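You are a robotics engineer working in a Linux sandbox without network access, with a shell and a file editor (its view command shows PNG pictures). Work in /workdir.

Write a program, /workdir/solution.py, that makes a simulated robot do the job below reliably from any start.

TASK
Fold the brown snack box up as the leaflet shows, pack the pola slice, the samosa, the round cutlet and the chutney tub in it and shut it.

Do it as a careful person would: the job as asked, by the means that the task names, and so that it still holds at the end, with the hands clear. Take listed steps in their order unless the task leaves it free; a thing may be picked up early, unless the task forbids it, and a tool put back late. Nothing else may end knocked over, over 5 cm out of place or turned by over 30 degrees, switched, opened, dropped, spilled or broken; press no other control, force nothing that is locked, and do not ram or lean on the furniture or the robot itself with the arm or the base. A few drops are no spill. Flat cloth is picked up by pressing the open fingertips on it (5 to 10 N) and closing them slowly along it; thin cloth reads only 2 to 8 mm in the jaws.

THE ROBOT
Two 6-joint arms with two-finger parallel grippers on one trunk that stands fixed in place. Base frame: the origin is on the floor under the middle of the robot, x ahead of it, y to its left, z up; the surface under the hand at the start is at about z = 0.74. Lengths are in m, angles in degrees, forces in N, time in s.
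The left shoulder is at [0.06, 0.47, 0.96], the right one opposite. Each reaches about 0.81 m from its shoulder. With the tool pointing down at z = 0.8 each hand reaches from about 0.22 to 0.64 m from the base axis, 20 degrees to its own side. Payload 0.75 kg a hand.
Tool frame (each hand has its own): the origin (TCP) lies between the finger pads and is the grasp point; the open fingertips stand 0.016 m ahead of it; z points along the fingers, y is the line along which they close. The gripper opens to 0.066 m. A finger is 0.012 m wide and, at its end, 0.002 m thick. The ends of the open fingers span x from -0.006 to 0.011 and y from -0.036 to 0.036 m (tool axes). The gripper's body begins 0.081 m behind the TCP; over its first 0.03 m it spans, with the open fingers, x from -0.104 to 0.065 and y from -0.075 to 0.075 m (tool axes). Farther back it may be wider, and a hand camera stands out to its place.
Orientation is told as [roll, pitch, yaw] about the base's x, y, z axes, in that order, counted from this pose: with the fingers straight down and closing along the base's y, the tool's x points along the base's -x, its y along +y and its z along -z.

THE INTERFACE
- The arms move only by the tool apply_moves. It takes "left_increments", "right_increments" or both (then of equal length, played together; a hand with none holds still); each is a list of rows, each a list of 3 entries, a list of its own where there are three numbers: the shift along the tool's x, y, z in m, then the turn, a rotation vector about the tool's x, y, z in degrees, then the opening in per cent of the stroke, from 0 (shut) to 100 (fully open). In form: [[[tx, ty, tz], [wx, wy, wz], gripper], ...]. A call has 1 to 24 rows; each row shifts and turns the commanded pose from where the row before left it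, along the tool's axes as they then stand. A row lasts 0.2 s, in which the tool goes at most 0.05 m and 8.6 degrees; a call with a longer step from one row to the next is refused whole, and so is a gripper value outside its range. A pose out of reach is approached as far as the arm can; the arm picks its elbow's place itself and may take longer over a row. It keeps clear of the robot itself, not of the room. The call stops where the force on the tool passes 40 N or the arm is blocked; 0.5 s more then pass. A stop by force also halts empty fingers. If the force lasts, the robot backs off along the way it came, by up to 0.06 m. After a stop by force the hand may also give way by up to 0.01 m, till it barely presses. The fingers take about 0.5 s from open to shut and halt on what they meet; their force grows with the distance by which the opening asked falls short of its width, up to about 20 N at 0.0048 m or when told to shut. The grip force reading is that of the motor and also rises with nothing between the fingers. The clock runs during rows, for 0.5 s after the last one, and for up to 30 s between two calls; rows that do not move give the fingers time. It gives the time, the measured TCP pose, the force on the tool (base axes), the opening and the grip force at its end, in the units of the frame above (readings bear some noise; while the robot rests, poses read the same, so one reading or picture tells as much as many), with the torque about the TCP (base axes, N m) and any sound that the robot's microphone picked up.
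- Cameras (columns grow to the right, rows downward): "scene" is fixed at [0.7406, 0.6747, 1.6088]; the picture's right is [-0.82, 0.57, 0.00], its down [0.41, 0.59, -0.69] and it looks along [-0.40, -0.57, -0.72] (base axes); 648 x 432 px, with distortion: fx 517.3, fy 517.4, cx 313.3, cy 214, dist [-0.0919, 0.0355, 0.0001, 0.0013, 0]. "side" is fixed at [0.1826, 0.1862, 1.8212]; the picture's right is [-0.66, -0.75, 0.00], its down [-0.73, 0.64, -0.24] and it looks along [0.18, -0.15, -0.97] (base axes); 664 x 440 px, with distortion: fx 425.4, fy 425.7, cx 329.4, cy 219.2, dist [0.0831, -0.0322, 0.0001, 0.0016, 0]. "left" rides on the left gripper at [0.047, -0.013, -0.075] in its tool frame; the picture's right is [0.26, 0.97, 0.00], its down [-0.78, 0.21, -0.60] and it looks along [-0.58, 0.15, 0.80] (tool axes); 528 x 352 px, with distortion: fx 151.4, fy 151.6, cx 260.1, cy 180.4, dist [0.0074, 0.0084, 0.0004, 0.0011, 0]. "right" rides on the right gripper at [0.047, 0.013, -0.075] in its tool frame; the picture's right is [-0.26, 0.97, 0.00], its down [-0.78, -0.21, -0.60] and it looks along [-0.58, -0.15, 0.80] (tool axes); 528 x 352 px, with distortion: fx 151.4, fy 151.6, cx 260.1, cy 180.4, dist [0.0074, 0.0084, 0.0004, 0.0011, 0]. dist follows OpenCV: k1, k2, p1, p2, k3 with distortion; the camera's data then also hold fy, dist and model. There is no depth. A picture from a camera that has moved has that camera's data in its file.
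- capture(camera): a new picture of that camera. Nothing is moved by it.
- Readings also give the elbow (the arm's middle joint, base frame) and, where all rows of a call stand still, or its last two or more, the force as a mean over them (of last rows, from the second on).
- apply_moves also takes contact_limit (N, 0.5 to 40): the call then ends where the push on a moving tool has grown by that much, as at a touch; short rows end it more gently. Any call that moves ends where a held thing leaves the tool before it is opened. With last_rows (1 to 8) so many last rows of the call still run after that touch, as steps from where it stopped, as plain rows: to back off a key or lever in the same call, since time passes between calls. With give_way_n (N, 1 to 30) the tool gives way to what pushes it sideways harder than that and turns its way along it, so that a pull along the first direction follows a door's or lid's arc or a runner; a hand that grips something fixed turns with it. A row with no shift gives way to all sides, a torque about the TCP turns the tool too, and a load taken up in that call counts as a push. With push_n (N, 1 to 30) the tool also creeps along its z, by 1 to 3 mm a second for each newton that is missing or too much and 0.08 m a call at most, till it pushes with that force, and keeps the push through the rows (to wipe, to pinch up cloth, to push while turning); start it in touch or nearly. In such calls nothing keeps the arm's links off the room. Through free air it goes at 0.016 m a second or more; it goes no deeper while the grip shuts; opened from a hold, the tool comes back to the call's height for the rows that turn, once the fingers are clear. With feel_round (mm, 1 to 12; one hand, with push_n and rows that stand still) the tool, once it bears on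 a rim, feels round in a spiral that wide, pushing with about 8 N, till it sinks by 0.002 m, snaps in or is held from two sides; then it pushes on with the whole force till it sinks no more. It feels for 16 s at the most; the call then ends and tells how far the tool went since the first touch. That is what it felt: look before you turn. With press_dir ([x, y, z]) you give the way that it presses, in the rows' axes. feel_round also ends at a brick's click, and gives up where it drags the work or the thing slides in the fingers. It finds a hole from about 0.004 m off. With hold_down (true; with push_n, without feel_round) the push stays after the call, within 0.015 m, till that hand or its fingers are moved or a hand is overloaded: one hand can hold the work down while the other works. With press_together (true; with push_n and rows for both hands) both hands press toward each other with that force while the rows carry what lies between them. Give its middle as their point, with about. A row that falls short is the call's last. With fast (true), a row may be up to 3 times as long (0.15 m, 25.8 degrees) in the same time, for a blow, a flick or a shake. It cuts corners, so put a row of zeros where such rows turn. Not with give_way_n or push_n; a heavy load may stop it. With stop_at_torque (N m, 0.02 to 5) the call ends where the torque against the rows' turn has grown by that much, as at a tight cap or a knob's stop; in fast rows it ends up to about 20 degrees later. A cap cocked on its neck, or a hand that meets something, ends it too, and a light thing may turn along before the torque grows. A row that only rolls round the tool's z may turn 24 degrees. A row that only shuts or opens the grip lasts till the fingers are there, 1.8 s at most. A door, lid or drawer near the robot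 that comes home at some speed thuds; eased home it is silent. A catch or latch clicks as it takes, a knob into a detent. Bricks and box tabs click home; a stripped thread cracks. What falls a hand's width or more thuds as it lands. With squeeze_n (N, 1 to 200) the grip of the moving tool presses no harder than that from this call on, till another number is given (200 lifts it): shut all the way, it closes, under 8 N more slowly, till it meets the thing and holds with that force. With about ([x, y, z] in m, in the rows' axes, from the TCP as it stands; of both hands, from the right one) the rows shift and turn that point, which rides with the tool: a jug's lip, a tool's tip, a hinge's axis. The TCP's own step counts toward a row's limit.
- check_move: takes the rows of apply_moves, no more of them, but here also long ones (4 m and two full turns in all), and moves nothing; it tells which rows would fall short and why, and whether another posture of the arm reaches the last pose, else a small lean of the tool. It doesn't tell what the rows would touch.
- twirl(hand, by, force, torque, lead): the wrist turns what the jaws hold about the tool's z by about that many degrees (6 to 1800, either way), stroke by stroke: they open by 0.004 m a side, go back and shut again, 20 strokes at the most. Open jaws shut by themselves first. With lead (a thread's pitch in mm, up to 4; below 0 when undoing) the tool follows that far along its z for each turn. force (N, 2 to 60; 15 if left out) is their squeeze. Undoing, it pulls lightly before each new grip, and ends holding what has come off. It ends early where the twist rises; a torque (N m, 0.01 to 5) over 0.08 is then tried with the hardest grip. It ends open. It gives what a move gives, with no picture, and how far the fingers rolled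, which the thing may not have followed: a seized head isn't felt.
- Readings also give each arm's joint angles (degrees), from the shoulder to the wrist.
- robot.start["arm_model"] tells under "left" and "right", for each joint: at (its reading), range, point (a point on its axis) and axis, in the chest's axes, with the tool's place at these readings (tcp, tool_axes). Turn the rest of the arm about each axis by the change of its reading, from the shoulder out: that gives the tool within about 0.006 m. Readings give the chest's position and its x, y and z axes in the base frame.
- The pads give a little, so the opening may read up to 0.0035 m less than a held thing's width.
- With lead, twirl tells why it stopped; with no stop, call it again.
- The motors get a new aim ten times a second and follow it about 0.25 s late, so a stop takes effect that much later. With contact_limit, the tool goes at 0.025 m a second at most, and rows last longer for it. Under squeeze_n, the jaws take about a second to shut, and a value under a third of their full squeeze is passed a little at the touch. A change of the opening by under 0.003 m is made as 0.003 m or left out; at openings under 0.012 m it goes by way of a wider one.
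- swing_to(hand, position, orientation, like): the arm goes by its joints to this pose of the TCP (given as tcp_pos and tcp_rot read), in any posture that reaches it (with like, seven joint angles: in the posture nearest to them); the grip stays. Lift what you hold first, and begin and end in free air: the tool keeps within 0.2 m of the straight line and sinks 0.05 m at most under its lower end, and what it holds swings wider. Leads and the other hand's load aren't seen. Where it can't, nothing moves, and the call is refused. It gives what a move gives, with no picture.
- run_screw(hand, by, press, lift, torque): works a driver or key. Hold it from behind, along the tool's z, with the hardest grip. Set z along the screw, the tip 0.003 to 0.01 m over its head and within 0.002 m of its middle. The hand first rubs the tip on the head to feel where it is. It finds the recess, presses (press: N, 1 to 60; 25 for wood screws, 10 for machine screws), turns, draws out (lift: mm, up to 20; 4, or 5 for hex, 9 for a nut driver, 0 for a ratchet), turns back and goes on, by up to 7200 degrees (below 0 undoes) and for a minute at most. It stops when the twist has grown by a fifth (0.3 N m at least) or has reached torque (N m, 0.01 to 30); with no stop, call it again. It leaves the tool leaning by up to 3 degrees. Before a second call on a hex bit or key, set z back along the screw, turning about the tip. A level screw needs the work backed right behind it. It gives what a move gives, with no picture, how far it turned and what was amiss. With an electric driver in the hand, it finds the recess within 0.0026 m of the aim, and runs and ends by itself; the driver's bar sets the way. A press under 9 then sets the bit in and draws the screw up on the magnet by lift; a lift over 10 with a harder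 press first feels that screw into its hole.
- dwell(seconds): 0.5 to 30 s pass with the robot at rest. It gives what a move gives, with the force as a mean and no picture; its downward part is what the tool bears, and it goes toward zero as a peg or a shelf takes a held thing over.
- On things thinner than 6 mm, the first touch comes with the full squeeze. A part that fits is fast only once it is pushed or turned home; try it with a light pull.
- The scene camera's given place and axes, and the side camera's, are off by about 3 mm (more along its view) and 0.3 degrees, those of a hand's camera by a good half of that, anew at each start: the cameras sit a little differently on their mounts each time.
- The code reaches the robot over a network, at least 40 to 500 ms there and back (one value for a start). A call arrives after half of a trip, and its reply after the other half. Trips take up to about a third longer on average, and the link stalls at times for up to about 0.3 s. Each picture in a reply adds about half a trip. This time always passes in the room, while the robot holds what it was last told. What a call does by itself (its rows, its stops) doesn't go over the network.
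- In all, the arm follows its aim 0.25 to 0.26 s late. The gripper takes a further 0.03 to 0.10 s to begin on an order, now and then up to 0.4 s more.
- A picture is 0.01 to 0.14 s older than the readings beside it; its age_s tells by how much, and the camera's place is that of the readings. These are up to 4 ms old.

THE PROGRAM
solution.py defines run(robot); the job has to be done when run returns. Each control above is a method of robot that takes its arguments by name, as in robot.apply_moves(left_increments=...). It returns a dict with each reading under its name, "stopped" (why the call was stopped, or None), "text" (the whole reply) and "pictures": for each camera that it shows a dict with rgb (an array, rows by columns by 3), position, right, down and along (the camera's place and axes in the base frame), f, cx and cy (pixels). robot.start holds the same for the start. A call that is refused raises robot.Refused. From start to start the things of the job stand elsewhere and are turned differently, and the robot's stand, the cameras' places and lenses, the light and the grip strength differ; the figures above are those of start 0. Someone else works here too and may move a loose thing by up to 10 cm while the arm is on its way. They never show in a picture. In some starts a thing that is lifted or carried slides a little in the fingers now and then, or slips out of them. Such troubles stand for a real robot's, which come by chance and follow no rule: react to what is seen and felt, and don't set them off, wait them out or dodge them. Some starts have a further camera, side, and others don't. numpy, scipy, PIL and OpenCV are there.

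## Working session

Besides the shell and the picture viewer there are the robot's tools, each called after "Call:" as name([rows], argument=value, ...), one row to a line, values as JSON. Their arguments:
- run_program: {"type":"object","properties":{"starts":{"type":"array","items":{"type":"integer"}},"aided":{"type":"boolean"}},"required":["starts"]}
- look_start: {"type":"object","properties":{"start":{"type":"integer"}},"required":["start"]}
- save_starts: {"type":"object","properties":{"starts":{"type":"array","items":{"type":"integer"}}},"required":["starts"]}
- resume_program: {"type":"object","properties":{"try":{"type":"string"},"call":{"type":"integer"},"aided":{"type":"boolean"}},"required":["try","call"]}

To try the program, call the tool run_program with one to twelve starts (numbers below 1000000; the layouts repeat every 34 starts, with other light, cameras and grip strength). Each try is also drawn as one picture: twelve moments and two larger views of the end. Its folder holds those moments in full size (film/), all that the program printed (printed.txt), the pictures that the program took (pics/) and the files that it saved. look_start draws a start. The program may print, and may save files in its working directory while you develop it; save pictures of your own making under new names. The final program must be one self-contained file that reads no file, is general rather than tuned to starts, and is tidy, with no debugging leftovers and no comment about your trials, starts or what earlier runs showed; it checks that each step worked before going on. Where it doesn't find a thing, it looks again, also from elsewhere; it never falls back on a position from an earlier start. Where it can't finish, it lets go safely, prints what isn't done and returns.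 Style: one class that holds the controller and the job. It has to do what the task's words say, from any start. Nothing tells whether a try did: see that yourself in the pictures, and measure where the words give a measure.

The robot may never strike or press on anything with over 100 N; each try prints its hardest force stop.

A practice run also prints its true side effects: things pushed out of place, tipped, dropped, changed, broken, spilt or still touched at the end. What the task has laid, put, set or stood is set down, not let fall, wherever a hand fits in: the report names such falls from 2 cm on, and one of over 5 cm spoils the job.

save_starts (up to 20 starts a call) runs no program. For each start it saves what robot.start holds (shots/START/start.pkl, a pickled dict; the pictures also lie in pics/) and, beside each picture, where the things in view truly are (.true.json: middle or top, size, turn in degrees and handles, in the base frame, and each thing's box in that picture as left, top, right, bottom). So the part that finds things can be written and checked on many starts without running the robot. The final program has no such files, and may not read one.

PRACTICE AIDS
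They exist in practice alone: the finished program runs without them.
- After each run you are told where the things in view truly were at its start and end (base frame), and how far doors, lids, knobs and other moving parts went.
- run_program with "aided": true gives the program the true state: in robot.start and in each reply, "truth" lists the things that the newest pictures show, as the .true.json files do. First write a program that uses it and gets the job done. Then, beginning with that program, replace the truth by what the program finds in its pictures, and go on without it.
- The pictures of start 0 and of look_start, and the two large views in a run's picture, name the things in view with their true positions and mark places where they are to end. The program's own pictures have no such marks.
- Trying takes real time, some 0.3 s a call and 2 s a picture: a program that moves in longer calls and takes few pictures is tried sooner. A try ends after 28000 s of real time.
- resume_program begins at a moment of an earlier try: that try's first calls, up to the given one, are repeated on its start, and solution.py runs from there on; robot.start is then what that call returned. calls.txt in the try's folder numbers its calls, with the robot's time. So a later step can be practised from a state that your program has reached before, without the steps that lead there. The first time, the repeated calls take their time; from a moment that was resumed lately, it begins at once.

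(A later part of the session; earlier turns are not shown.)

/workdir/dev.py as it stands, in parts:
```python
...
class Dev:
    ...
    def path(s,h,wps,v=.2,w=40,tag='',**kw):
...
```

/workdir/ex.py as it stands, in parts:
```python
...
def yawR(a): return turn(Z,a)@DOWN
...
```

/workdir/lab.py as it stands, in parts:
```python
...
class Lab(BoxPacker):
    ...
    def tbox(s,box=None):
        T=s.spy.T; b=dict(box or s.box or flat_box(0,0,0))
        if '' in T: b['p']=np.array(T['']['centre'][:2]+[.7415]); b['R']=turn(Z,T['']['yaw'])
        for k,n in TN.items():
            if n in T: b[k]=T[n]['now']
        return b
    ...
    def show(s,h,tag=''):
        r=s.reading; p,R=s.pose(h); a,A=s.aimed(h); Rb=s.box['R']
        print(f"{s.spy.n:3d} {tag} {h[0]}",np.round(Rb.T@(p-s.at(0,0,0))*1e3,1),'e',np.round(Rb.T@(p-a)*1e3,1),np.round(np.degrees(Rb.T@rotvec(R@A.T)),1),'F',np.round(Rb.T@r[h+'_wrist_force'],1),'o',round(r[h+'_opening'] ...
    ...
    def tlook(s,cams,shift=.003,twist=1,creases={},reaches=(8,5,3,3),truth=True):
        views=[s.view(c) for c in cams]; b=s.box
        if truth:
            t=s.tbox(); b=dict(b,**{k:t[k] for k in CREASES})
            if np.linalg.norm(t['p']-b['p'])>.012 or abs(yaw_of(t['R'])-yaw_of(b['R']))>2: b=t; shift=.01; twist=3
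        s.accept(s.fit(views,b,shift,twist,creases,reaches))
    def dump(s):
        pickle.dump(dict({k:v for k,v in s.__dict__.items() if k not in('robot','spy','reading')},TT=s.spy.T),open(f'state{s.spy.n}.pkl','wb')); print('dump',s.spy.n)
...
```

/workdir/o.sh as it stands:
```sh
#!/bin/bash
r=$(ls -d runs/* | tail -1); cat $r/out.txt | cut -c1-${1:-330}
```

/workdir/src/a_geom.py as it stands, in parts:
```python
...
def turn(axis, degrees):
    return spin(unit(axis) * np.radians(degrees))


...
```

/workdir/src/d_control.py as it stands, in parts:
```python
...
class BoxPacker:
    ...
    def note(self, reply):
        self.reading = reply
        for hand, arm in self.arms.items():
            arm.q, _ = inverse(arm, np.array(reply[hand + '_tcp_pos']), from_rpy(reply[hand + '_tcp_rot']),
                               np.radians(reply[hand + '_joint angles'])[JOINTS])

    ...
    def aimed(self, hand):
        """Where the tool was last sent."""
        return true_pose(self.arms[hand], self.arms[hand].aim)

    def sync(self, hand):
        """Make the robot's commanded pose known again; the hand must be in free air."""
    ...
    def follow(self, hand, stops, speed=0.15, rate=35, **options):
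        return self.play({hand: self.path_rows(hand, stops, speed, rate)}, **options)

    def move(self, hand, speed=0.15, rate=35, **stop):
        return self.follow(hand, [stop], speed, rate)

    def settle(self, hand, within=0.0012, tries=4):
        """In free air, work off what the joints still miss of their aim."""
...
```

Call:
resume_program(try="010_start3", call=16, aided=true)

```text
start 3: the program crashed; ended at 63 s after 27 calls; force stops 0; side effects: none; picture: runs/018_start3/film.png
truly, at the start (base frame, m): brown snack box middle [0.351, 0.113, 0.741], turned 0.0 degrees; pola slice middle [0.344, -0.199, 0.761], turned 71.0 degrees; brown snack box inside top [0.351, 0.115, 0.743], turned 0.0 degrees; samosa middle [0.422, -0.225, 0.759], turned 71.0 degrees; round cutlet middle [0.502, -0.253, 0.759], turned -109.0 degrees; chutney tub middle [0.58, -0.28, 0.761], turned 71.0 degrees; brown snack box front wall middle [0.35, -0.012, 0.741], turned to -0.0 degrees (shut 90.0, open 0.0); brown snack box wall top middle [0.35, -0.04, 0.741], turned to -0.0 degrees (shut 90.0, open 0.0); brown snack box left side middle [0.23, 0.114, 0.741], turned to 0.0 degrees (shut 90.0, open 0.0); brown snack box right side middle [0.471, 0.113, 0.741], turned to 0.0 degrees (shut 90.0, open 0.0); brown snack box inner wall middle [0.35, -0.067, 0.741], turned to 0.0 degrees (shut 90.0, open 0.0); brown snack box left front ear middle [0.23, -0.013, 0.741], turned to -0.0 degrees (shut 90.0, open 0.0); brown snack box right front ear middle [0.471, -0.015, 0.741], turned to -0.0 degrees (shut 90.0, open 0.0); brown snack box back wall middle [0.351, 0.239, 0.741], turned to -0.0 degrees (shut 90.0, open 0.0); small white board middle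 [0.462, -0.239, 0.745], turned 71.0 degrees; brown snack box left back ear middle [0.231, 0.239, 0.741], turned to 0.0 degrees (shut 90.0, open 0.0)
truly, at the end (base frame, m): brown snack box middle [0.352, 0.11, 0.741], turned 0.0 degrees; pola slice middle [0.344, -0.199, 0.761], turned 71.0 degrees; brown snack box inside top [0.352, 0.111, 0.743], turned 0.0 degrees; samosa middle [0.422, -0.225, 0.759], turned 71.0 degrees; round cutlet middle [0.502, -0.253, 0.759], turned -109.0 degrees; chutney tub middle [0.58, -0.28, 0.761], turned 71.0 degrees; brown snack box right back ear middle [0.473, 0.233, 0.752], turned to 22.5 degrees (shut 90.0, open 0.0); brown snack box right side middle [0.473, 0.11, 0.741], turned to 0.0 degrees (shut 90.0, open 0.0); brown snack box back wall middle [0.352, 0.236, 0.741], turned to 0.0 degrees (shut 90.0, open 0.0); brown snack box right lid wing middle [0.463, 0.359, 0.742], turned to 0.0 degrees (shut 90.0, open 0.0); brown snack box lid middle [0.352, 0.356, 0.741], turned to -0.0 degrees (shut 90.0, open 0.0); snack box leaflet middle [0.667, 0.153, 0.873], turned -89.0 degrees; brown snack box right front ear middle [0.473, -0.018, 0.742], turned to 0.0 degrees (shut 90.0, open 0.0); brown snack box left back ear middle [0.232, 0.235, 0.742], turned to 0.0 degrees (shut 90.0, open 0.0); brown snack box front wall middle [0.352, -0.016, 0.742], turned to 0.0 degrees (shut 90.0, open 0.0); brown snack box left side middle [0.232, 0.11, 0.741], turned to -0.0 degrees (shut 90.0, open 0.0)
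truly, parts that move: brown snack box front wall turns from 90 (shut) to 0 (open) degrees: -0 at the start, -0 to -0 on the way, 0 at the end; brown snack box wall top turns from 90 (shut) to 0 (open) degrees: -0 at the start, -0 to -0 on the way, -0 at the end; brown snack box left side turns from 90 (shut) to 0 (open) degrees: 0 at the start, 0 to 0 on the way, -0 at the end; brown snack box right side turns from 90 (shut) to 0 (open) degrees: 0 at the start, -0.1 to 0 on the way, 0 at the end; brown snack box inner wall turns from 90 (shut) to 0 (open) degrees: 0 at the start, 0 to 0 on the way, 0 at the end; brown snack box left front ear turns from 90 (shut) to 0 (open) degrees: -0 at the start, -0 to -0 on the way, -0 at the end; brown snack box right front ear turns from 90 (shut) to 0 (open) degrees: -0 at the start, -0 to -0 on the way, 0 at the end; brown snack box back wall turns from 90 (shut) to 0 (open) degrees: -0 at the start, -0 to 0.1 on the way, 0 at the end
Traceback (most recent call last):
  File "solution.py", line 6, in run
    pinch(s,'left','far back ear',-.004,.056,1,plan=[[4,8]]+[[t] for t in range(15,51,7)],press=16,squeeze=7)
    ~~~~~^^^^^^^^^^^^^^^^^^^^^^^^^^^^^^^^^^^^^^^^^^^^^^^^^^^^^^^^^^^^^^^^^^^^^^^^^^^^^^^^^^^^^^^^^^^^^^^^^^^^
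  File "/workdir/ex.py", line 45, in pinch
    s.follow(h,[dict(load=np.zeros(6)),dict(p=s.aimed(h)[0]-s.aimed(h)[1][:,2]*.06)],speed=.05); s.show(h,'up')
    ~~~~~~~~^^^^^^^^^^^^^^^^^^^^^^^^^^^^^^^^^^^^^^^^^^^^^^^^^^^^^^^^^^^^^^^^^^^^^^^^^^^^^^^^^^^
  File "<string>", line 550, in follow
  File "<string>", line 544, in path_rows
lab.Failure: the left arm cannot reach [0.474 0.176 0.818]
```

```bash
cd /workdir; ./o.sh 200
```

```text
 23 hover l [118.9 126.5  26.6] e [-0.1  0.5  0.6] [ 0.2  0.  -0.5] F [ 3.4 -2.3 -2. ] o 66.0 0.1 T[0.351, 0.113, 0.741] 0.0 0 
 24 fit6 53 0.54 d [4.  3.1] -0.2  cam [[0.0, 0.0, -0.3]]
 28 hover l [118.8 126.6  23.2] e [-0.2  0.6  0.3] [ 0.1  0.1 -0.2] F [ 0.2  0.5 -3.3] o 66.0 0.0 T[0.351, 0.113, 0.741] 0.0 0 
 29 press l [121.7 125.4  18.2] e [ 2.7 -0.6  0.3] [-0.3 -0.5 -0.2] F [-0.7  0.4  7.1] o 66.0 0.1 T[0.351, 0.114, 0.741] 0.0 0 
 30 close l [121.3 124.2  18.4] e [ 2.3 -1.8  0.5] [-0.4 -0.5 -0.2] F [-0.5 -0.4  8. ] o 60.5 1.5 T[0.351, 0.115, 0.742] 0.0 0 
 31 press l [121.4 124.3  18.4] e [ 2.4 -1.7  0.5] [-0.3 -0.5 -0.2] F [-0.8 -1.4 15.9] o 60.5 1.9 T[0.351, 0.115, 0.741] 0.0 0 
 32 shut l [121.4 124.2  18.6] e [ 2.4 -1.8  0.7] [-0.  -0.4 -0.2] F [-1.5 -1.  15.6] o 60.2 6.6 T[0.351, 0.115, 0.742] 0.0 0 
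dump 32
 33 th8 60.1 tq -0.74 l [121.3 122.6  21.8] e [ 2.2 -0.3  0.5] [-0.2 -0.5 -0.1] F [-0.9  1.2 21.1] o 60.0 6.1 T[0.351, 0.114, 0.742] 0.0 0 fbe=7.3
 34 th15 59.8 tq -0.67 l [121.1 120.5  24.9] e [ 2.1 -0.1  0.5] [-0.5 -0.6  0.2] F [ 0.7  0.9 20.2] o 59.8 5.0 T[0.351, 0.114, 0.742] 0.0 0 fbe=14.2
 35 th22 59.5 tq -0.61 l [120.7 117.7  28.1] e [ 1.7 -0.1  0.8] [-0.5 -0.6  0.6] F [-0.1  0.9 20.1] o 59.2 5.6 T[0.351, 0.114, 0.742] 0.0 0 fbe=21.5
 36 th29 59.1 tq -0.59 l [120.7 114.3  30.7] e [ 1.6 -0.4  1. ] [-0.6 -0.5  0.6] F [-0.9  0.7 21.6] o 58.7 5.5 T[0.352, 0.114, 0.741] 0.0 0 fbe=28.6
 37 th36 58.7 tq -0.48 l [120.7 111.2  32.9] e [ 1.6 -0.1  1. ] [-1.  -0.6  0.6] F [ 0.5  0.8 21.7] o 58.1 3.8 T[0.352, 0.114, 0.741] 0.0 0 fbe=35.4
 38 th43 58.3 tq -0.43 l [120.8 107.5  34.7] e [ 1.7 -0.1  1.2] [-0.9 -0.5  0.7] F [ 0.6  2.  22.1] o 57.4 4.4 T[0.352, 0.114, 0.741] 1.0 0 fbe=42.8
 39 th50 57.8 tq -0.21 l [120.2 103.5  35.9] e [ 1.2 -0.3  1.2] [-0.7 -0.4  0.7] F [ 2.2  0.7 21.9] o 56.4 6.2 T[0.352, 0.113, 0.742] 1.0 0 fbe=50.1
   !! 42 apply_moves stopped in row 1 (left hand): the held thing left the tool; the commanded pose is now the measured one []
 43 open l [121.1 103.6  39.4] e [1.7 1.4 4.5] [ 0.2 -0.3  0.3] F [ 0.7  0.1 -1.2] o 65.4 0.1 T[0.352, 0.11, 0.741] 0.0 0 fbe=22.5
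```

```bash
cd /workdir; cat >> ex.py <<'E'

def pinch2(s,h,name,along,length,flip,cycles,press=28,squeeze=15,w0=.066,tilt=-3):
    P=PANELS[name]
    def geo():
        Rb=s.box['R']; return Rb@P['out'],Rb@P['axis'],s.at(*(P['crease']+along*P['axis']+CARD/2*Z))
    u,ax,hinge=geo(); I=hinge+u*(length+.004-w0)+CARD/2*Z
    def stop(phi,w,I,lift=0):
        d=turn(ax,phi)@u; z=turn(ax,phi)@-Z; y=d*flip; R=np.array([np.cross(y,z),y,z]).T
        return dict(p=I+d*w/2-R@[.003,0,.016]+lift*Z,R=R)
    def ld(st,pt,n): F=-n*Z; return np.r_[F,np.cross(pt-st['p'],F)]
    s.move(h,**stop(tilt,w0,I,.05),opening=w0)
    for plan in cycles:
        s.move(h,**stop(tilt,w0,I,.012)); s.tlook([h],.004,1); u,ax,hinge=geo(); I=hinge+u*(length+.004-w0)+CARD/2*Z
        s.move(h,**stop(tilt,w0,I,.005)); s.settle(h)
        st=stop(tilt,w0,I); s.follow(h,[st,dict(load=ld(st,I+u*.025,7),rows=2)],speed=.03)
        s.follow(h,[dict(opening=w0-.009,rows=3)],squeeze_n=200); s.show(h,'close')
        s.follow(h,[dict(load=ld(st,I+u*.008,press),rows=2),dict(opening=0,rows=3)],squeeze_n=squeeze); s.show(h,'shut')
        w=s.reading[h+'_opening']; I2=hinge-u*(w-length)+CARD/2*Z
        for grp in plan:
            sts=[]
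            for th in grp:
                E=hinge+turn(ax,th)@(u*length-CARD/2*Z); v=E-I2; phi=np.degrees(np.arctan2(v[2],v@u)); w=np.linalg.norm(v)
                st=stop(phi,w,I2); sts.append(dict(st,load=ld(st,I2,press+min(th,8)*1)))
            s.follow(h,sts,speed=.2,rate=30); s.show(h,f'th{th} {w*1e3:.1f} tq {(s.box["R"].T@s.reading[h+"_ft_torque"])@P["axis"]:.2f}')
            if s.reading[h+'_opening']<.04: break
        s.follow(h,[dict(load=ld(st,I2,5))],squeeze_n=squeeze)
        s.follow(h,[dict(opening=STROKE,load=np.zeros(6),rows=3)],squeeze_n=200)
        if s.reading['stopped']: s.follow(h,[dict(opening=STROKE,rows=3)])
        s.move(h,p=s.aimed(h)[0]+.02*Z); s.sync(h); s.show(h,'open')
E
cat > solution.py <<'E'
import sys; sys.path.insert(0,'/workdir')
from ex import *
def run(robot):
    s=Lab(robot,'010_start3',16)
    up=[[5,10,15]]+[[t] for t in range(18,50,3)]
    pinch2(s,'left','far side',0,.0475,1,[[[5,10,15],[15],[15],[10,5,1]],up,up])
E
```

```text
(no output)
```

Call:
resume_program(try="010_start3", call=16, aided=true)

```text
start 3: the program ran to its end; ended at 107 s after 60 calls; force stops 0; side effects: none; picture: runs/019_start3/film.png
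truly, at the start (base frame, m): brown snack box middle [0.351, 0.113, 0.741], turned 0.0 degrees; pola slice middle [0.344, -0.199, 0.761], turned 71.0 degrees; brown snack box inside top [0.351, 0.115, 0.743], turned 0.0 degrees; samosa middle [0.422, -0.225, 0.759], turned 71.0 degrees; round cutlet middle [0.502, -0.253, 0.759], turned -109.0 degrees; chutney tub middle [0.58, -0.28, 0.761], turned 71.0 degrees; brown snack box front wall middle [0.35, -0.012, 0.741], turned to -0.0 degrees (shut 90.0, open 0.0); brown snack box wall top middle [0.35, -0.04, 0.741], turned to -0.0 degrees (shut 90.0, open 0.0); brown snack box left side middle [0.23, 0.114, 0.741], turned to 0.0 degrees (shut 90.0, open 0.0); brown snack box right side middle [0.471, 0.113, 0.741], turned to 0.0 degrees (shut 90.0, open 0.0); brown snack box inner wall middle [0.35, -0.067, 0.741], turned to 0.0 degrees (shut 90.0, open 0.0); brown snack box left front ear middle [0.23, -0.013, 0.741], turned to -0.0 degrees (shut 90.0, open 0.0); brown snack box right front ear middle [0.471, -0.015, 0.741], turned to -0.0 degrees (shut 90.0, open 0.0); brown snack box back wall middle [0.351, 0.239, 0.741], turned to -0.0 degrees (shut 90.0, open 0.0); small white board middle [0.462, -0.239, 0.745], turned 71.0 degrees; brown snack box left back ear middle [0.231, 0.239, 0.741], turned to 0.0 degrees (shut 90.0, open 0.0)
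truly, at the end (base frame, m): brown snack box middle [0.313, 0.118, 0.741], turned -2.0 degrees; pola slice middle [0.344, -0.199, 0.761], turned 71.0 degrees; brown snack box inside top [0.313, 0.12, 0.743], turned -2.0 degrees; samosa middle [0.422, -0.225, 0.759], turned 71.0 degrees; round cutlet middle [0.502, -0.253, 0.759], turned -109.0 degrees; chutney tub middle [0.58, -0.28, 0.761], turned 71.0 degrees; brown snack box right side middle [0.433, 0.115, 0.749], turned to 19.2 degrees (shut 90.0, open 0.0); brown snack box right back ear middle [0.436, 0.24, 0.749], turned to 0.2 degrees (shut 90.0, open 0.0); brown snack box right front ear middle [0.429, -0.012, 0.749], turned to -0.0 degrees (shut 90.0, open 0.0); brown snack box front wall middle [0.31, -0.007, 0.742], turned to 0.4 degrees (shut 90.0, open 0.0); brown snack box back wall middle [0.317, 0.244, 0.741], turned to -0.0 degrees (shut 90.0, open 0.0); brown snack box wall top middle [0.309, -0.035, 0.742], turned to -0.0 degrees (shut 90.0, open 0.0); brown snack box inner wall middle [0.308, -0.061, 0.742], turned to -0.0 degrees (shut 90.0, open 0.0); brown snack box left side middle [0.193, 0.122, 0.742], turned to 0.1 degrees (shut 90.0, open 0.0); snack box leaflet middle [0.667, 0.153, 0.873], turned -89.0 degrees; brown snack box right lid wing middle [0.431, 0.365, 0.742], turned to 0.3 degrees (shut 90.0, open 0.0)
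truly, parts that move: brown snack box front wall turns from 90 (shut) to 0 (open) degrees: -0 at the start, -0 to 0.5 on the way, 0.4 at the end; brown snack box wall top turns from 90 (shut) to 0 (open) degrees: -0 at the start, -0 to -0 on the way, -0 at the end; brown snack box left side turns from 90 (shut) to 0 (open) degrees: 0 at the start, 0 to 0.1 on the way, 0.1 at the end; brown snack box right side turns from 90 (shut) to 0 (open) degrees: 0 at the start, 0 to 44.1 on the way, 19.2 at the end; brown snack box inner wall turns from 90 (shut) to 0 (open) degrees: 0 at the start, 0 to 0 on the way, -0 at the end; brown snack box left front ear turns from 90 (shut) to 0 (open) degrees: -0 at the start, -0 to 0.1 on the way, 0.1 at the end; brown snack box right front ear turns from 90 (shut) to 0 (open) degrees: -0 at the start, -0 to -0 on the way, -0 at the end; brown snack box back wall turns from 90 (shut) to 0 (open) degrees: -0 at the start, -0 to 0.6 on the way, -0 at the end
```

```bash
cd /workdir; ./o.sh 200
```

```text
 19 fit6 83 0.71 d [5.1 4.4] -0.2  cam [[-0.3, -0.2, -0.8]]
 26 close l [116.7  -4.3  17.5] e [ 0.9 -1.3  0.2] [ 0.2 -0.1 -0.3] F [-5.6  4.5  7.2] o 57.8 2.6 T[0.352, 0.113, 0.741] 0.0 0 
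 27 shut l [116.7  -4.   17.6] e [ 0.9 -1.   0.4] [ 0.1 -0.5 -0.4] F [ 0.3  0.6 25. ] o 57.4 15.4 T[0.352, 0.113, 0.741] 0.0 0 
 28 th15 56.9 tq -0.76 l [112.6  -3.3  23.8] e [ 0.5 -0.3  0.4] [-0.3 -0.5 -0.2] F [ 9.4 -7.5 21.4] o 56.6 13.2 T[0.352, 0.113, 0.741] 0.0 0 fs=15.4
 29 th15 56.9 tq -0.78 l [112.6  -3.2  23.9] e [ 0.5 -0.2  0.5] [-0.3 -0.6 -0.2] F [ 9.5 -7.3 21.5] o 56.5 13.3 T[0.352, 0.113, 0.741] 0.0 0 fs=15.6
 30 th15 56.9 tq -0.77 l [112.5  -3.1  23.9] e [ 0.4 -0.1  0.5] [-0.3 -0.6 -0.2] F [ 8.  -6.6 22.5] o 56.5 13.1 T[0.352, 0.113, 0.741] 0.0 0 fs=15.6
 31 th1 57.5 tq -0.47 l [116.1  -3.8  18. ] e [ 0.2 -0.8  0.1] [ 0.  -0.5 -0.1] F [-2.4  0.1 24.3] o 57.2 15.7 T[0.352, 0.113, 0.741] 0.0 0 fs=1.2
 35 open l [119.7  -3.6  41.5] e [0. 0. 0.] [0. 0. 0.] F [ 3.5 -2.8 -0.6] o 65.9 0.0 T[0.33, 0.117, 0.741] -1.0 0 fs=0.6
 37 fit7 75 0.76 d [5.4 4.3] 0.1  cam [[-0.1, 0.0, -0.6]]
 44 close l [116.2  -3.8  17.3] e [ 0.4 -0.8  0.1] [-0.3 -0.1 -0.4] F [-1.7  1.2  8.6] o 57.8 1.4 T[0.33, 0.117, 0.741] -1.0 0 fs=0.6
 45 shut l [116.5  -3.7  17.3] e [ 0.7 -0.7  0.1] [-0.1 -0.2 -0.4] F [-1.   0.1 29.3] o 56.8 16.2 T[0.331, 0.117, 0.741] -1.0 0 fs=0.5
 46 th15 56.3 tq -0.94 l [112.6  -3.3  23. ] e [ 0.3 -0.3 -0.5] [-0.1  0.2 -0.4] F [ 4.2 -4.1 27.3] o 56.2 13.5 T[0.331, 0.117, 0.741] -1.0 0 fs=15.1
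 47 th18 56.2 tq -0.92 l [111.7  -2.9  24.2] e [ 0.4  0.1 -0.4] [-0.3  0.3 -0.1] F [ 5.  -3.  27.4] o 56.0 12.7 T[0.331, 0.117, 0.741] -1.0 0 fs=17.8
 48 th21 56.0 tq -0.85 l [110.8  -2.9  25.5] e [ 0.6  0.1 -0. ] [-0.4  0.3  0.1] F [ 6.4 -4.  25.3] o 55.7 12.1 T[0.331, 0.117, 0.741] -1.0 0 fs=20.2
 49 th24 55.8 tq -0.77 l [109.8  -2.8  26.4] e [ 0.6  0.2 -0.1] [-0.5  0.4  0.3] F [ 5.7 -4.3 25.2] o 55.4 15.3 T[0.331, 0.117, 0.741] -1.0 0 fs=22.9
 50 th27 55.6 tq -0.09 l [91.5 -3.9 19.4] e [-16.5  -0.9  -8. ] [0.6 2.  0.6] F [-7.1  2.2 24.8] o 8.6 0.0 T[0.335, 0.116, 0.741] -1.0 0 fs=5.1
 54 open l [107.6  -2.9  46.8] e [0. 0. 0.] [0. 0. 0.] F [ 2.6 -1.7  0. ] o 65.9 0.0 T[0.326, 0.116, 0.741] -2.0 0 fs=5.1
 56 fit8 81 0.72 d [5.6 5. ] -0.1 fs=5/5 cam [[0.1, -0.0, -0.7]]
 59 close l [115.4  -2.7  16.7] e [-0.4  0.3 -0.6] [-0.  -0.2 -0.2] F [ 0.2  1.  11.5] o 59.3 6.8 T[0.327, 0.116, 0.741] -2.0 0 fs=5.0
 60 shut l [115.6  -2.6  16.7] e [-0.2  0.4 -0.6] [ 0.1 -0.2 -0.3] F [-2.7  1.4 28.8] o 59.2 12.6 T[0.327, 0.116, 0.741] -2.0 0 fs=5.0
 61 th15 58.7 tq -0.87 l [111.6  -2.6  23. ] e [ 0.4  0.4 -0.5] [-0.1 -0.2 -0.3] F [ 6.4 -4.8 25.4] o 58.2 13.4 T[0.327, 0.116, 0.741] -2.0 0 fs=20.4
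 62 th18 58.5 tq -0.87 l [110.5  -2.4  23.8] e [ 0.2  0.6 -0.8] [-0.2 -0.1 -0.3] F [ 6.3 -4.7 26.4] o 57.8 12.6 T[0.327, 0.116, 0.741] -2.0 0 fs=23.2
 63 th21 58.3 tq -0.84 l [109.6  -2.3  25.2] e [ 0.4  0.7 -0.4] [-0.3 -0.2 -0.3] F [ 5.7 -3.7 25.5] o 57.6 16.5 T[0.327, 0.116, 0.741] -2.0 0 fs=26.5
 64 th24 58.1 tq -0.84 l [108.8  -2.4  26.4] e [ 0.6  0.6 -0.2] [-0.3 -0.  -0.3] F [ 5.9 -4.2 27.6] o 57.4 15.2 T[0.327, 0.116, 0.741] -2.0 0 fs=29.4
 65 th27 57.8 tq -0.83 l [107.6  -2.5  27.2] e [ 0.7  0.5 -0.3] [-0.  -0.  -0.1] F [ 7.4 -4.2 27.4] o 56.9 14.5 T[0.327, 0.116, 0.741] -2.0 0 fs=32.3
 66 th30 57.5 tq -0.75 l [106.5  -2.5  28. ] e [ 0.7  0.5 -0.4] [-0.4  0.2 -0.2] F [ 6.7 -4.  27.7] o 56.5 12.8 T[0.327, 0.116, 0.741] -2.0 0 fs=35.3
 67 th33 57.2 tq -0.18 l [105.5  -1.4  27.9] e [ 1.   1.6 -1.3] [-0.7  0.1  0.5] F [ 7.7 -3.2 19.2] o 49.4 8.6 T[0.323, 0.117, 0.741] -2.0 0 fs=33.6
 68 th36 56.9 tq -0.43 l [104.5  -0.1  27.7] e [ 1.2  2.9 -2.2] [-0.7  0.3  0.9] F [ 9.8 -7.1 21.6] o 45.0 16.0 T[0.319, 0.118, 0.741] -2.0 0 front=0.5 back=0.6 fs=32.7
 69 th39 56.5 tq -0.41 l [103.4   0.   28.1] e [ 1.5  3.  -2.5] [-0.8  0.6  0.9] F [10.1 -6.3 21.4] o 44.9 15.9 T[0.319, 0.118, 0.741] -2.0 0 front=0.5 back=0.6 fs=34.9
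 70 th42 56.2 tq -0.44 l [102.3  -0.2  28.7] e [ 1.8  2.8 -2.5] [-0.7  0.6  1. ] F [ 8.9 -6.4 23.9] o 44.9 15.2 T[0.319, 0.118, 0.741] -2.0 0 front=0.5 back=0.6 fs=37.3
 71 th45 55.8 tq -0.43 l [100.8  -0.   29.3] e [ 1.7  3.  -2.5] [-0.8  0.7  0.9] F [ 8.8 -6.3 23.3] o 44.9 15.0 T[0.319, 0.118, 0.741] -2.0 0 front=0.5 back=0.6 fs=39.8
 72 th48 55.4 tq -0.38 l [99.3  0.2 29.8] e [ 1.7  3.2 -2.5] [-0.8  0.9  1.3] F [ 8.8 -5.4 22. ] o 44.8 15.2 T[0.318, 0.118, 0.741] -1.0 0 front=0.5 fs=42.1
 76 open l [96.9 -1.7 51.9] e [0. 0. 0.] [0. 0. 0.] F [-0.3  1.4 -0.5] o 66.0 0.1 T[0.313, 0.118, 0.741] -2.0 0 fs=19.2
```

```bash
cd /workdir; cat >> ex.py <<'E'

def bend(s,h,name,along,length,flip,phis,press=15,squeeze=200,tilt=-2,a=.006):
    P=PANELS[name]
    def geo():
        Rb=s.box['R']; return Rb@P['out'],Rb@P['axis'],s.at(*(P['crease']+along*P['axis']+CARD/2*Z))
    def stop(phi,w,I,lift=0):
        d=turn(ax,phi)@u; z=turn(ax,phi)@-Z; y=d*flip; R=np.array([np.cross(y,z),y,z]).T
        return dict(p=I+d*w/2-R@[.003,0,.016]+lift*Z,R=R)
    def ld(st,pt,n): F=-n*Z; return np.r_[F,np.cross(pt-st['p'],F)]
    u,ax,hinge=geo(); th=s.tbox()[name]; w0=min(.066,max(.025,length*np.cos(np.radians(th))+a+.012)); I=hinge-u*a+CARD/2*Z
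    s.move(h,**stop(tilt,w0,I,.06),opening=w0); s.tlook([h,'scene'],.004,1,{name:2}); u,ax,hinge=geo(); I=hinge-u*a+CARD/2*Z
    s.move(h,**stop(tilt,w0,I,.005)); s.settle(h)
    st=stop(tilt,w0,I); s.follow(h,[st,dict(load=ld(st,I,press),rows=2)],speed=.03); s.show(h,'press')
    I=hinge-u*.002+CARD/2*Z; w=w0
    for i in range(2):
        w1=.006 if i==0 else s.reading[h+'_opening']+.002
        st=stop(tilt,w1,I); s.follow(h,[dict(st,load=ld(st,I,press),opening=w+(0-w)*t if i==0 else 0) for t in ((.25,.5,.75,1) if 0 else (1,))]+[dict(rows=3)],squeeze_n=squeeze,speed=.03); s.show(h,'shut')
    for phi in phis:
        w=s.reading[h+'_opening']+.002; I=hinge-u*.002+CARD/2*Z+max(phi,0)/50*(.004*Z-.004*u)
        st=stop(phi,w,I); s.follow(h,[dict(st,load=ld(st,I,press*.6))],rate=25); s.show(h,f'phi{phi} tq {(s.box["R"].T@s.reading[h+"_ft_torque"])@P["axis"]:.2f}')
    st=stop(tilt,w,I); s.follow(h,[dict(st,load=ld(st,I,press*.5))],rate=25)
    s.follow(h,[dict(opening=w0,rows=2),dict(load=np.zeros(6))],squeeze_n=200)
    if s.reading['stopped']: s.follow(h,[dict(opening=w0,rows=3)])
    s.move(h,p=s.aimed(h)[0]+.06*Z); s.sync(h); s.show(h,'open')
E
python3 - <<'E'
import pickle,sys
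sys.path.insert(0,'/workdir')
E
cat > solution.py <<'E'
import sys; sys.path.insert(0,'/workdir')
from ex import *
def run(robot):
    s=Lab(robot,'010_start3',16); s.spy.n=76
    s.sync('left'); s.arms['left'].opening=.066
    s.move('left',p=s.aimed('left')[0]+.05*Z,R=yawR(-90)); s.tlook(['left','scene'],.01,3); s.dump()
    bend(s,'left','far side',0,.0475,1,[10,20])
    bend(s,'left','far side',0,.0475,1,[20,30,40]); s.dump()
    bend(s,'left','far side',0,.0475,1,[30,40,47,50]); s.dump()
E
```

```text
(no output)
```

Call:
resume_program(try="019_start3", call=76, aided=true)

```text
start 3: the program ran to its end; ended at 172 s after 54 calls; force stops 0; side effects: none; picture: runs/020_start3/film.png
truly, at the start (base frame, m): brown snack box middle [0.351, 0.113, 0.741], turned 0.0 degrees; pola slice middle [0.344, -0.199, 0.761], turned 71.0 degrees; brown snack box inside top [0.351, 0.115, 0.743], turned 0.0 degrees; samosa middle [0.422, -0.225, 0.759], turned 71.0 degrees; round cutlet middle [0.502, -0.253, 0.759], turned -109.0 degrees; chutney tub middle [0.58, -0.28, 0.761], turned 71.0 degrees; brown snack box front wall middle [0.35, -0.012, 0.741], turned to -0.0 degrees (shut 90.0, open 0.0); brown snack box wall top middle [0.35, -0.04, 0.741], turned to -0.0 degrees (shut 90.0, open 0.0); brown snack box left side middle [0.23, 0.114, 0.741], turned to 0.0 degrees (shut 90.0, open 0.0); brown snack box right side middle [0.471, 0.113, 0.741], turned to 0.0 degrees (shut 90.0, open 0.0); brown snack box inner wall middle [0.35, -0.067, 0.741], turned to 0.0 degrees (shut 90.0, open 0.0); brown snack box left front ear middle [0.23, -0.013, 0.741], turned to -0.0 degrees (shut 90.0, open 0.0); brown snack box right front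 ear middle [0.471, -0.015, 0.741], turned to -0.0 degrees (shut 90.0, open 0.0); brown snack box back wall middle [0.351, 0.239, 0.741], turned to -0.0 degrees (shut 90.0, open 0.0); small white board middle [0.462, -0.239, 0.745], turned 71.0 degrees; brown snack box left back ear middle [0.231, 0.239, 0.741], turned to 0.0 degrees (shut 90.0, open 0.0)
truly, at the end (base frame, m): brown snack box middle [0.295, 0.123, 0.741], turned -4.0 degrees; pola slice middle [0.344, -0.199, 0.761], turned 71.0 degrees; brown snack box inside top [0.296, 0.125, 0.743], turned -4.0 degrees; samosa middle [0.422, -0.225, 0.759], turned 71.0 degrees; round cutlet middle [0.502, -0.253, 0.759], turned -109.0 degrees; chutney tub middle [0.58, -0.28, 0.761], turned 71.0 degrees; brown snack box right side middle [0.399, 0.117, 0.765], turned to 72.1 degrees (shut 90.0, open 0.0); brown snack box right front ear middle [0.391, -0.01, 0.764], turned to -0.1 degrees (shut 90.0, open 0.0); brown snack box right back ear middle [0.407, 0.242, 0.764], turned to 0.2 degrees (shut 90.0, open 0.0); brown snack box front wall middle [0.287, -0.002, 0.742], turned to 0.5 degrees (shut 90.0, open 0.0); brown snack box back wall middle [0.304, 0.249, 0.742], turned to 0.0 degrees (shut 90.0, open 0.0); brown snack box wall top middle [0.286, -0.029, 0.742], turned to -0.1 degrees (shut 90.0, open 0.0); brown snack box inner wall middle [0.284, -0.056, 0.742], turned to -0.1 degrees (shut 90.0, open 0.0); brown snack box left side middle [0.175, 0.131, 0.742], turned to 0.3 degrees (shut 90.0, open 0.0); brown snack box left front ear middle [0.167, 0.004, 0.742], turned to 0.4 degrees (shut 90.0, open 0.0); snack box leaflet middle [0.667, 0.153, 0.873], turned -89.0 degrees
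truly, parts that move: brown snack box front wall turns from 90 (shut) to 0 (open) degrees: -0 at the start, -0 to 1 on the way, 0.5 at the end; brown snack box wall top turns from 90 (shut) to 0 (open) degrees: -0 at the start, -0.1 to -0 on the way, -0.1 at the end; brown snack box left side turns from 90 (shut) to 0 (open) degrees: 0 at the start, 0 to 0.3 on the way, 0.3 at the end; brown snack box right side turns from 90 (shut) to 0 (open) degrees: 0 at the start, 0 to 131.7 on the way, 72.1 at the end; brown snack box inner wall turns from 90 (shut) to 0 (open) degrees: 0 at the start, -0.1 to 0 on the way, -0.1 at the end; brown snack box left front ear turns from 90 (shut) to 0 (open) degrees: -0 at the start, -0 to 0.5 on the way, 0.4 at the end; brown snack box right front ear turns from 90 (shut) to 0 (open) degrees: -0 at the start, -0.1 to -0 on the way, -0.1 at the end; brown snack box back wall turns from 90 (shut) to 0 (open) degrees: -0 at the start, -0 to 0.6 on the way, 0 at the end
```

```bash
cd /workdir; ./o.sh 200
```

```text
 80 fit6 176 0.69 d [5.1 3. ] 0.4 fs=19/19 cam [[-0.7, -0.1, -0.1]]
dump 80
 83 fit7 178 0.70 d [5.1 3.1] 0.4 fs=19/19 cam [[-0.5, -0.1, -0.1]]
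 89 press l [121.5  -1.2  17.8] e [-1.   1.8 -0.1] [ 0.4  0.3 -0.4] F [-2.7  1.5 21.8] o 63.4 1.8 T[0.313, 0.118, 0.741] -2.0 0 fs=19.2
 90 shut l [116.8  -0.4  33.5] e [18.7  2.6 14.6] [-1.5 -2.3  1.3] F [ 8.1 -3.2 17.9] o 18.5 33.1 T[0.309, 0.118, 0.741] -1.0 0 front=1.0 fs=43.5
 91 shut l [117.6  -0.8  32.9] e [12.3  2.2 14.3] [-1.1 -1.   1.6] F [-0.3  4.  28.6] o 18.4 32.9 T[0.309, 0.118, 0.741] -1.0 0 front=1.0 fs=42.1
 92 phi10 tq -0.68 l [110.7  -0.8  37.1] e [ 9.7  2.2 15.8] [-1.2 -0.9  1.4] F [ 0.6  2.3 18.6] o 18.4 32.9 T[0.309, 0.118, 0.741] -1.0 0 front=1.0 fs=54.2
 93 phi20 tq -0.73 l [104.6  -1.1  39.9] e [ 7.6  1.9 16.8] [-0.9 -0.9  1.6] F [-3.8  6.  23.4] o 18.4 32.6 T[0.31, 0.118, 0.741] -1.0 0 front=0.9 fs=64.2
 97 open l [105.8  -1.8  78.6] e [0. 0. 0.] [0. 0. 0.] F [-0.6 -0.2  0.1] o 62.9 0.0 T[0.304, 0.12, 0.741] -2.0 0 front=0.5 fs=29.6
100 fit8 169 0.74 d [5.  2.2] -0.4 fs=30/30 cam [[0.1, 0.0, -0.1]]
102 press l [119.9  -2.9  18. ] e [-0.8  0.1  0. ] [-0.1 -0.1 -0.4] F [-1.7  0.4 17.5] o 58.9 0.0 T[0.304, 0.12, 0.741] -2.0 0 front=0.5 fs=29.6
103 shut l [100.2  -4.2  27.3] e [ 2.1 -1.2  8.4] [-0.6 -0.6  0.4] F [ 1.5  0.1 17.6] o 3.1 14.4 T[0.306, 0.119, 0.741] -2.0 0 fs=81.9 nfe=0.5
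104 shut l [100.2  -4.2  27.2] e [ 2.6 -1.2  8.3] [-0.6 -0.6  0.4] F [ 2.2  0.3 18.2] o 3.1 14.9 T[0.306, 0.119, 0.741] -2.0 0 fs=82.0 nfe=0.5
105 phi20 tq -0.12 l [90.5 -4.1 26.1] e [ 0.7 -1.1  5.6] [-0.8 -0.2  0.4] F [ 1.  -1.6  9.9] o 3.0 14.6 T[0.306, 0.119, 0.741] -2.0 0 fs=103.9 nfe=0.5
106 phi30 tq -0.08 l [86.4 -4.  24. ] e [ 0.1 -1.   3.5] [-0.9 -0.   0.5] F [ 3.4 -1.8  5.3] o 2.8 13.2 T[0.306, 0.119, 0.741] -2.0 0 fs=115.7 nfe=0.5
107 phi40 tq 0.02 l [82.5 -4.1 21.7] e [-0.3 -1.1  1.7] [-0.5  0.2  0.5] F [-0.6 -0.8 14.9] o 2.4 12.7 T[0.306, 0.119, 0.741] -2.0 0 fs=127.9 nfe=0.5
111 open l [95.2 -1.5 81.6] e [0. 0. 0.] [0. 0. 0.] F [-1.6  1.6  0.3] o 59.2 0.0 T[0.299, 0.121, 0.741] -3.0 0 fs=64.8 nfe=0.5
dump 111
114 fit9 139 0.77 d [4.5 2.9] -0.2 fs=67/65 cam [[-0.3, -0.1, 0.1]]
120 press l [109.   -2.3  18.4] e [-1.2  0.7  0. ] [ 0.2  0.  -0.1] F [-3.6  2.7 19.4] o 38.5 1.3 T[0.299, 0.121, 0.741] -3.0 0 fs=64.8 nfe=0.5
121 shut l [101.   -2.8  19.1] e [2.9 0.2 0.2] [-0.2 -0.8 -0. ] F [ 6.6 -3.   6.9] o 1.9 33.3 T[0.303, 0.121, 0.741] -3.0 0 fs=88.4
122 shut l [100.5  -2.6  19.1] e [3.5 0.4 0.1] [-0.1 -0.7  0.1] F [ 6.3 -4.   7.5] o 1.9 33.3 T[0.303, 0.121, 0.741] -3.0 0 fs=88.4
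123 phi30 tq -0.49 l [86.3  0.4 18. ] e [ 0.5  3.4 -2.3] [-0.3  0.6  1.3] F [ 3.6 -1.4  2. ] o 2.2 33.0 T[0.297, 0.122, 0.741] -2.0 0 fs=113.4
124 phi40 tq -0.89 l [83.   0.6 16.7] e [ 0.3  3.6 -3.1] [-0.3  0.7  1.2] F [ 2.8 -1.7  9.7] o 2.2 33.1 T[0.296, 0.122, 0.741] -2.0 0 fs=122.7
125 phi47 tq -0.94 l [81.2  0.4 15.5] e [ 0.7  3.4 -3.7] [-0.2  0.8  0.9] F [ 2.  -2.1  8.2] o 2.2 32.5 T[0.296, 0.122, 0.741] -2.0 0 fs=129.0
126 phi50 tq -1.28 l [80.4  0.4 15.1] e [ 0.8  3.4 -3.8] [-0.1  1.   0.9] F [ 3.   0.4 11.1] o 2.2 32.5 T[0.296, 0.122, 0.741] -2.0 0 fs=131.7
130 open l [95.8 -5.3 81.6] e [0. 0. 0.] [0. 0. 0.] F [ 2.6 -2.6  0. ] o 37.8 0.1 T[0.295, 0.123, 0.741] -4.0 0 front=0.5 fs=72.1
dump 130
```

```bash
cd /workdir; cat >> ex.py <<'E'

def face(s,h,name,along,flip,r,seq,squeeze=200,press=5):
    P=PANELS[name]
    def geo():
        Rb=s.box['R']; return Rb@P['out'],Rb@P['axis'],s.at(*(P['crease']+along*P['axis']+CARD/2*Z))
    def stop(th,r):
        d=turn(ax,th-90)@u; z=turn(ax,th-90)@-Z; y=d*flip; R=np.array([np.cross(y,z),y,z]).T
        return dict(p=hinge-z*r-R@[.003,0,.016],R=R)
    u,ax,hinge=geo(); th=s.tbox()[name]; t0=max(th,75)
    s.move(h,**stop(t0,.07),opening=.035); s.tlook([h],.004,1,{name:2}); u,ax,hinge=geo()
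    s.move(h,**stop(t0,r),speed=.06); s.follow(h,[dict(opening=0,rows=4)],squeeze_n=squeeze); s.show(h,'grip')
    for t in seq:
        if t<0: s.note(s.spy.dwell(seconds=-t))
        else: s.follow(h,[dict(stop(t,r),load=np.r_[0,0,-press,0,0,0])],rate=25)
        s.show(h,f'th{t} tq {(s.box["R"].T@s.reading[h+"_ft_torque"])@P["axis"]:.2f}')
    s.follow(h,[dict(stop(t0+5,r),load=np.zeros(6))],rate=25); s.show(h,f'back tq {(s.box["R"].T@s.reading[h+"_ft_torque"])@P["axis"]:.2f}')
    s.follow(h,[dict(opening=.04,rows=3)],squeeze_n=200); s.show(h,'open')
    s.move(h,**stop(t0+5,.07)); s.show(h,'up')
E
cat > solution.py <<'E'
import sys; sys.path.insert(0,'/workdir')
from ex import *
def run(robot):
    s=Lab(robot,'020_start3',130)
    s.note(s.spy.dwell(seconds=20)); s.show('left','wait')
    face(s,'left','far side',0,1,.02,[90,105,120,120,-10,-20])
    face(s,'left','far side',0,1,.02,[90,105,120,130,135,140])
    face(s,'left','far side',0,1,.025,[130,140,143,-20]); s.dump()
E
```

```text
(no output)
```

Call:
resume_program(try="020_start3", call=130, aided=true)

```text
start 3: the program ran to its end; ended at 293 s after 38 calls; force stops 0; side effects: none; picture: runs/021_start3/film.png
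truly, at the start (base frame, m): brown snack box middle [0.351, 0.113, 0.741], turned 0.0 degrees; pola slice middle [0.344, -0.199, 0.761], turned 71.0 degrees; brown snack box inside top [0.351, 0.115, 0.743], turned 0.0 degrees; samosa middle [0.422, -0.225, 0.759], turned 71.0 degrees; round cutlet middle [0.502, -0.253, 0.759], turned -109.0 degrees; chutney tub middle [0.58, -0.28, 0.761], turned 71.0 degrees; brown snack box front wall middle [0.35, -0.012, 0.741], turned to -0.0 degrees (shut 90.0, open 0.0); brown snack box wall top middle [0.35, -0.04, 0.741], turned to -0.0 degrees (shut 90.0, open 0.0); brown snack box left side middle [0.23, 0.114, 0.741], turned to 0.0 degrees (shut 90.0, open 0.0); brown snack box right side middle [0.471, 0.113, 0.741], turned to 0.0 degrees (shut 90.0, open 0.0); brown snack box inner wall middle [0.35, -0.067, 0.741], turned to 0.0 degrees (shut 90.0, open 0.0); brown snack box left front ear middle [0.23, -0.013, 0.741], turned to -0.0 degrees (shut 90.0, open 0.0); brown snack box right front ear middle [0.471, -0.015, 0.741], turned to -0.0 degrees (shut 90.0, open 0.0); brown snack box back wall middle [0.351, 0.239, 0.741], turned to -0.0 degrees (shut 90.0, open 0.0); small white board middle [0.462, -0.239, 0.745], turned 71.0 degrees; brown snack box left back ear middle [0.231, 0.239, 0.741], turned to 0.0 degrees (shut 90.0, open 0.0)
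truly, at the end (base frame, m): brown snack box middle [0.296, 0.133, 0.742], turned -7.0 degrees; pola slice middle [0.344, -0.199, 0.761], turned 71.0 degrees; brown snack box inside top [0.296, 0.135, 0.743], turned -7.0 degrees; samosa middle [0.422, -0.225, 0.759], turned 71.0 degrees; round cutlet middle [0.502, -0.253, 0.759], turned -109.0 degrees; chutney tub middle [0.58, -0.28, 0.761], turned 71.0 degrees; brown snack box right side middle [0.395, 0.121, 0.766], turned to 82.4 degrees (shut 90.0, open 0.0); brown snack box right front ear middle [0.38, -0.005, 0.765], turned to -1.2 degrees (shut 90.0, open 0.0); brown snack box right back ear middle [0.411, 0.246, 0.765], turned to -1.1 degrees (shut 90.0, open 0.0); brown snack box front wall middle [0.281, 0.009, 0.742], turned to 0.4 degrees (shut 90.0, open 0.0); brown snack box back wall middle [0.311, 0.258, 0.742], turned to -0.2 degrees (shut 90.0, open 0.0); brown snack box wall top middle [0.277, -0.019, 0.742], turned to -0.1 degrees (shut 90.0, open 0.0); brown snack box inner wall middle [0.274, -0.045, 0.742], turned to -0.1 degrees (shut 90.0, open 0.0); brown snack box left side middle [0.176, 0.148, 0.742], turned to 0.3 degrees (shut 90.0, open 0.0); snack box leaflet middle [0.667, 0.153, 0.873], turned -89.0 degrees; brown snack box right lid wing middle [0.436, 0.368, 0.742], turned to 0.4 degrees (shut 90.0, open 0.0)
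truly, parts that move: brown snack box front wall turns from 90 (shut) to 0 (open) degrees: -0 at the start, -0 to 1 on the way, 0.4 at the end; brown snack box wall top turns from 90 (shut) to 0 (open) degrees: -0 at the start, -0.1 to -0 on the way, -0.1 at the end; brown snack box left side turns from 90 (shut) to 0 (open) degrees: 0 at the start, 0 to 0.3 on the way, 0.3 at the end; brown snack box right side turns from 90 (shut) to 0 (open) degrees: 0 at the start, 0 to 142.1 on the way, 82.4 at the end; brown snack box inner wall turns from 90 (shut) to 0 (open) degrees: 0 at the start, -0.1 to 0 on the way, -0.1 at the end; brown snack box left front ear turns from 90 (shut) to 0 (open) degrees: -0 at the start, -0 to 0.5 on the way, 0.3 at the end; brown snack box right front ear turns from 90 (shut) to 0 (open) degrees: -0 at the start, -12.9 to -0 on the way, -1.2 at the end; brown snack box back wall turns from 90 (shut) to 0 (open) degrees: -0 at the start, -0.5 to 0.1 on the way, -0.2 at the end
```

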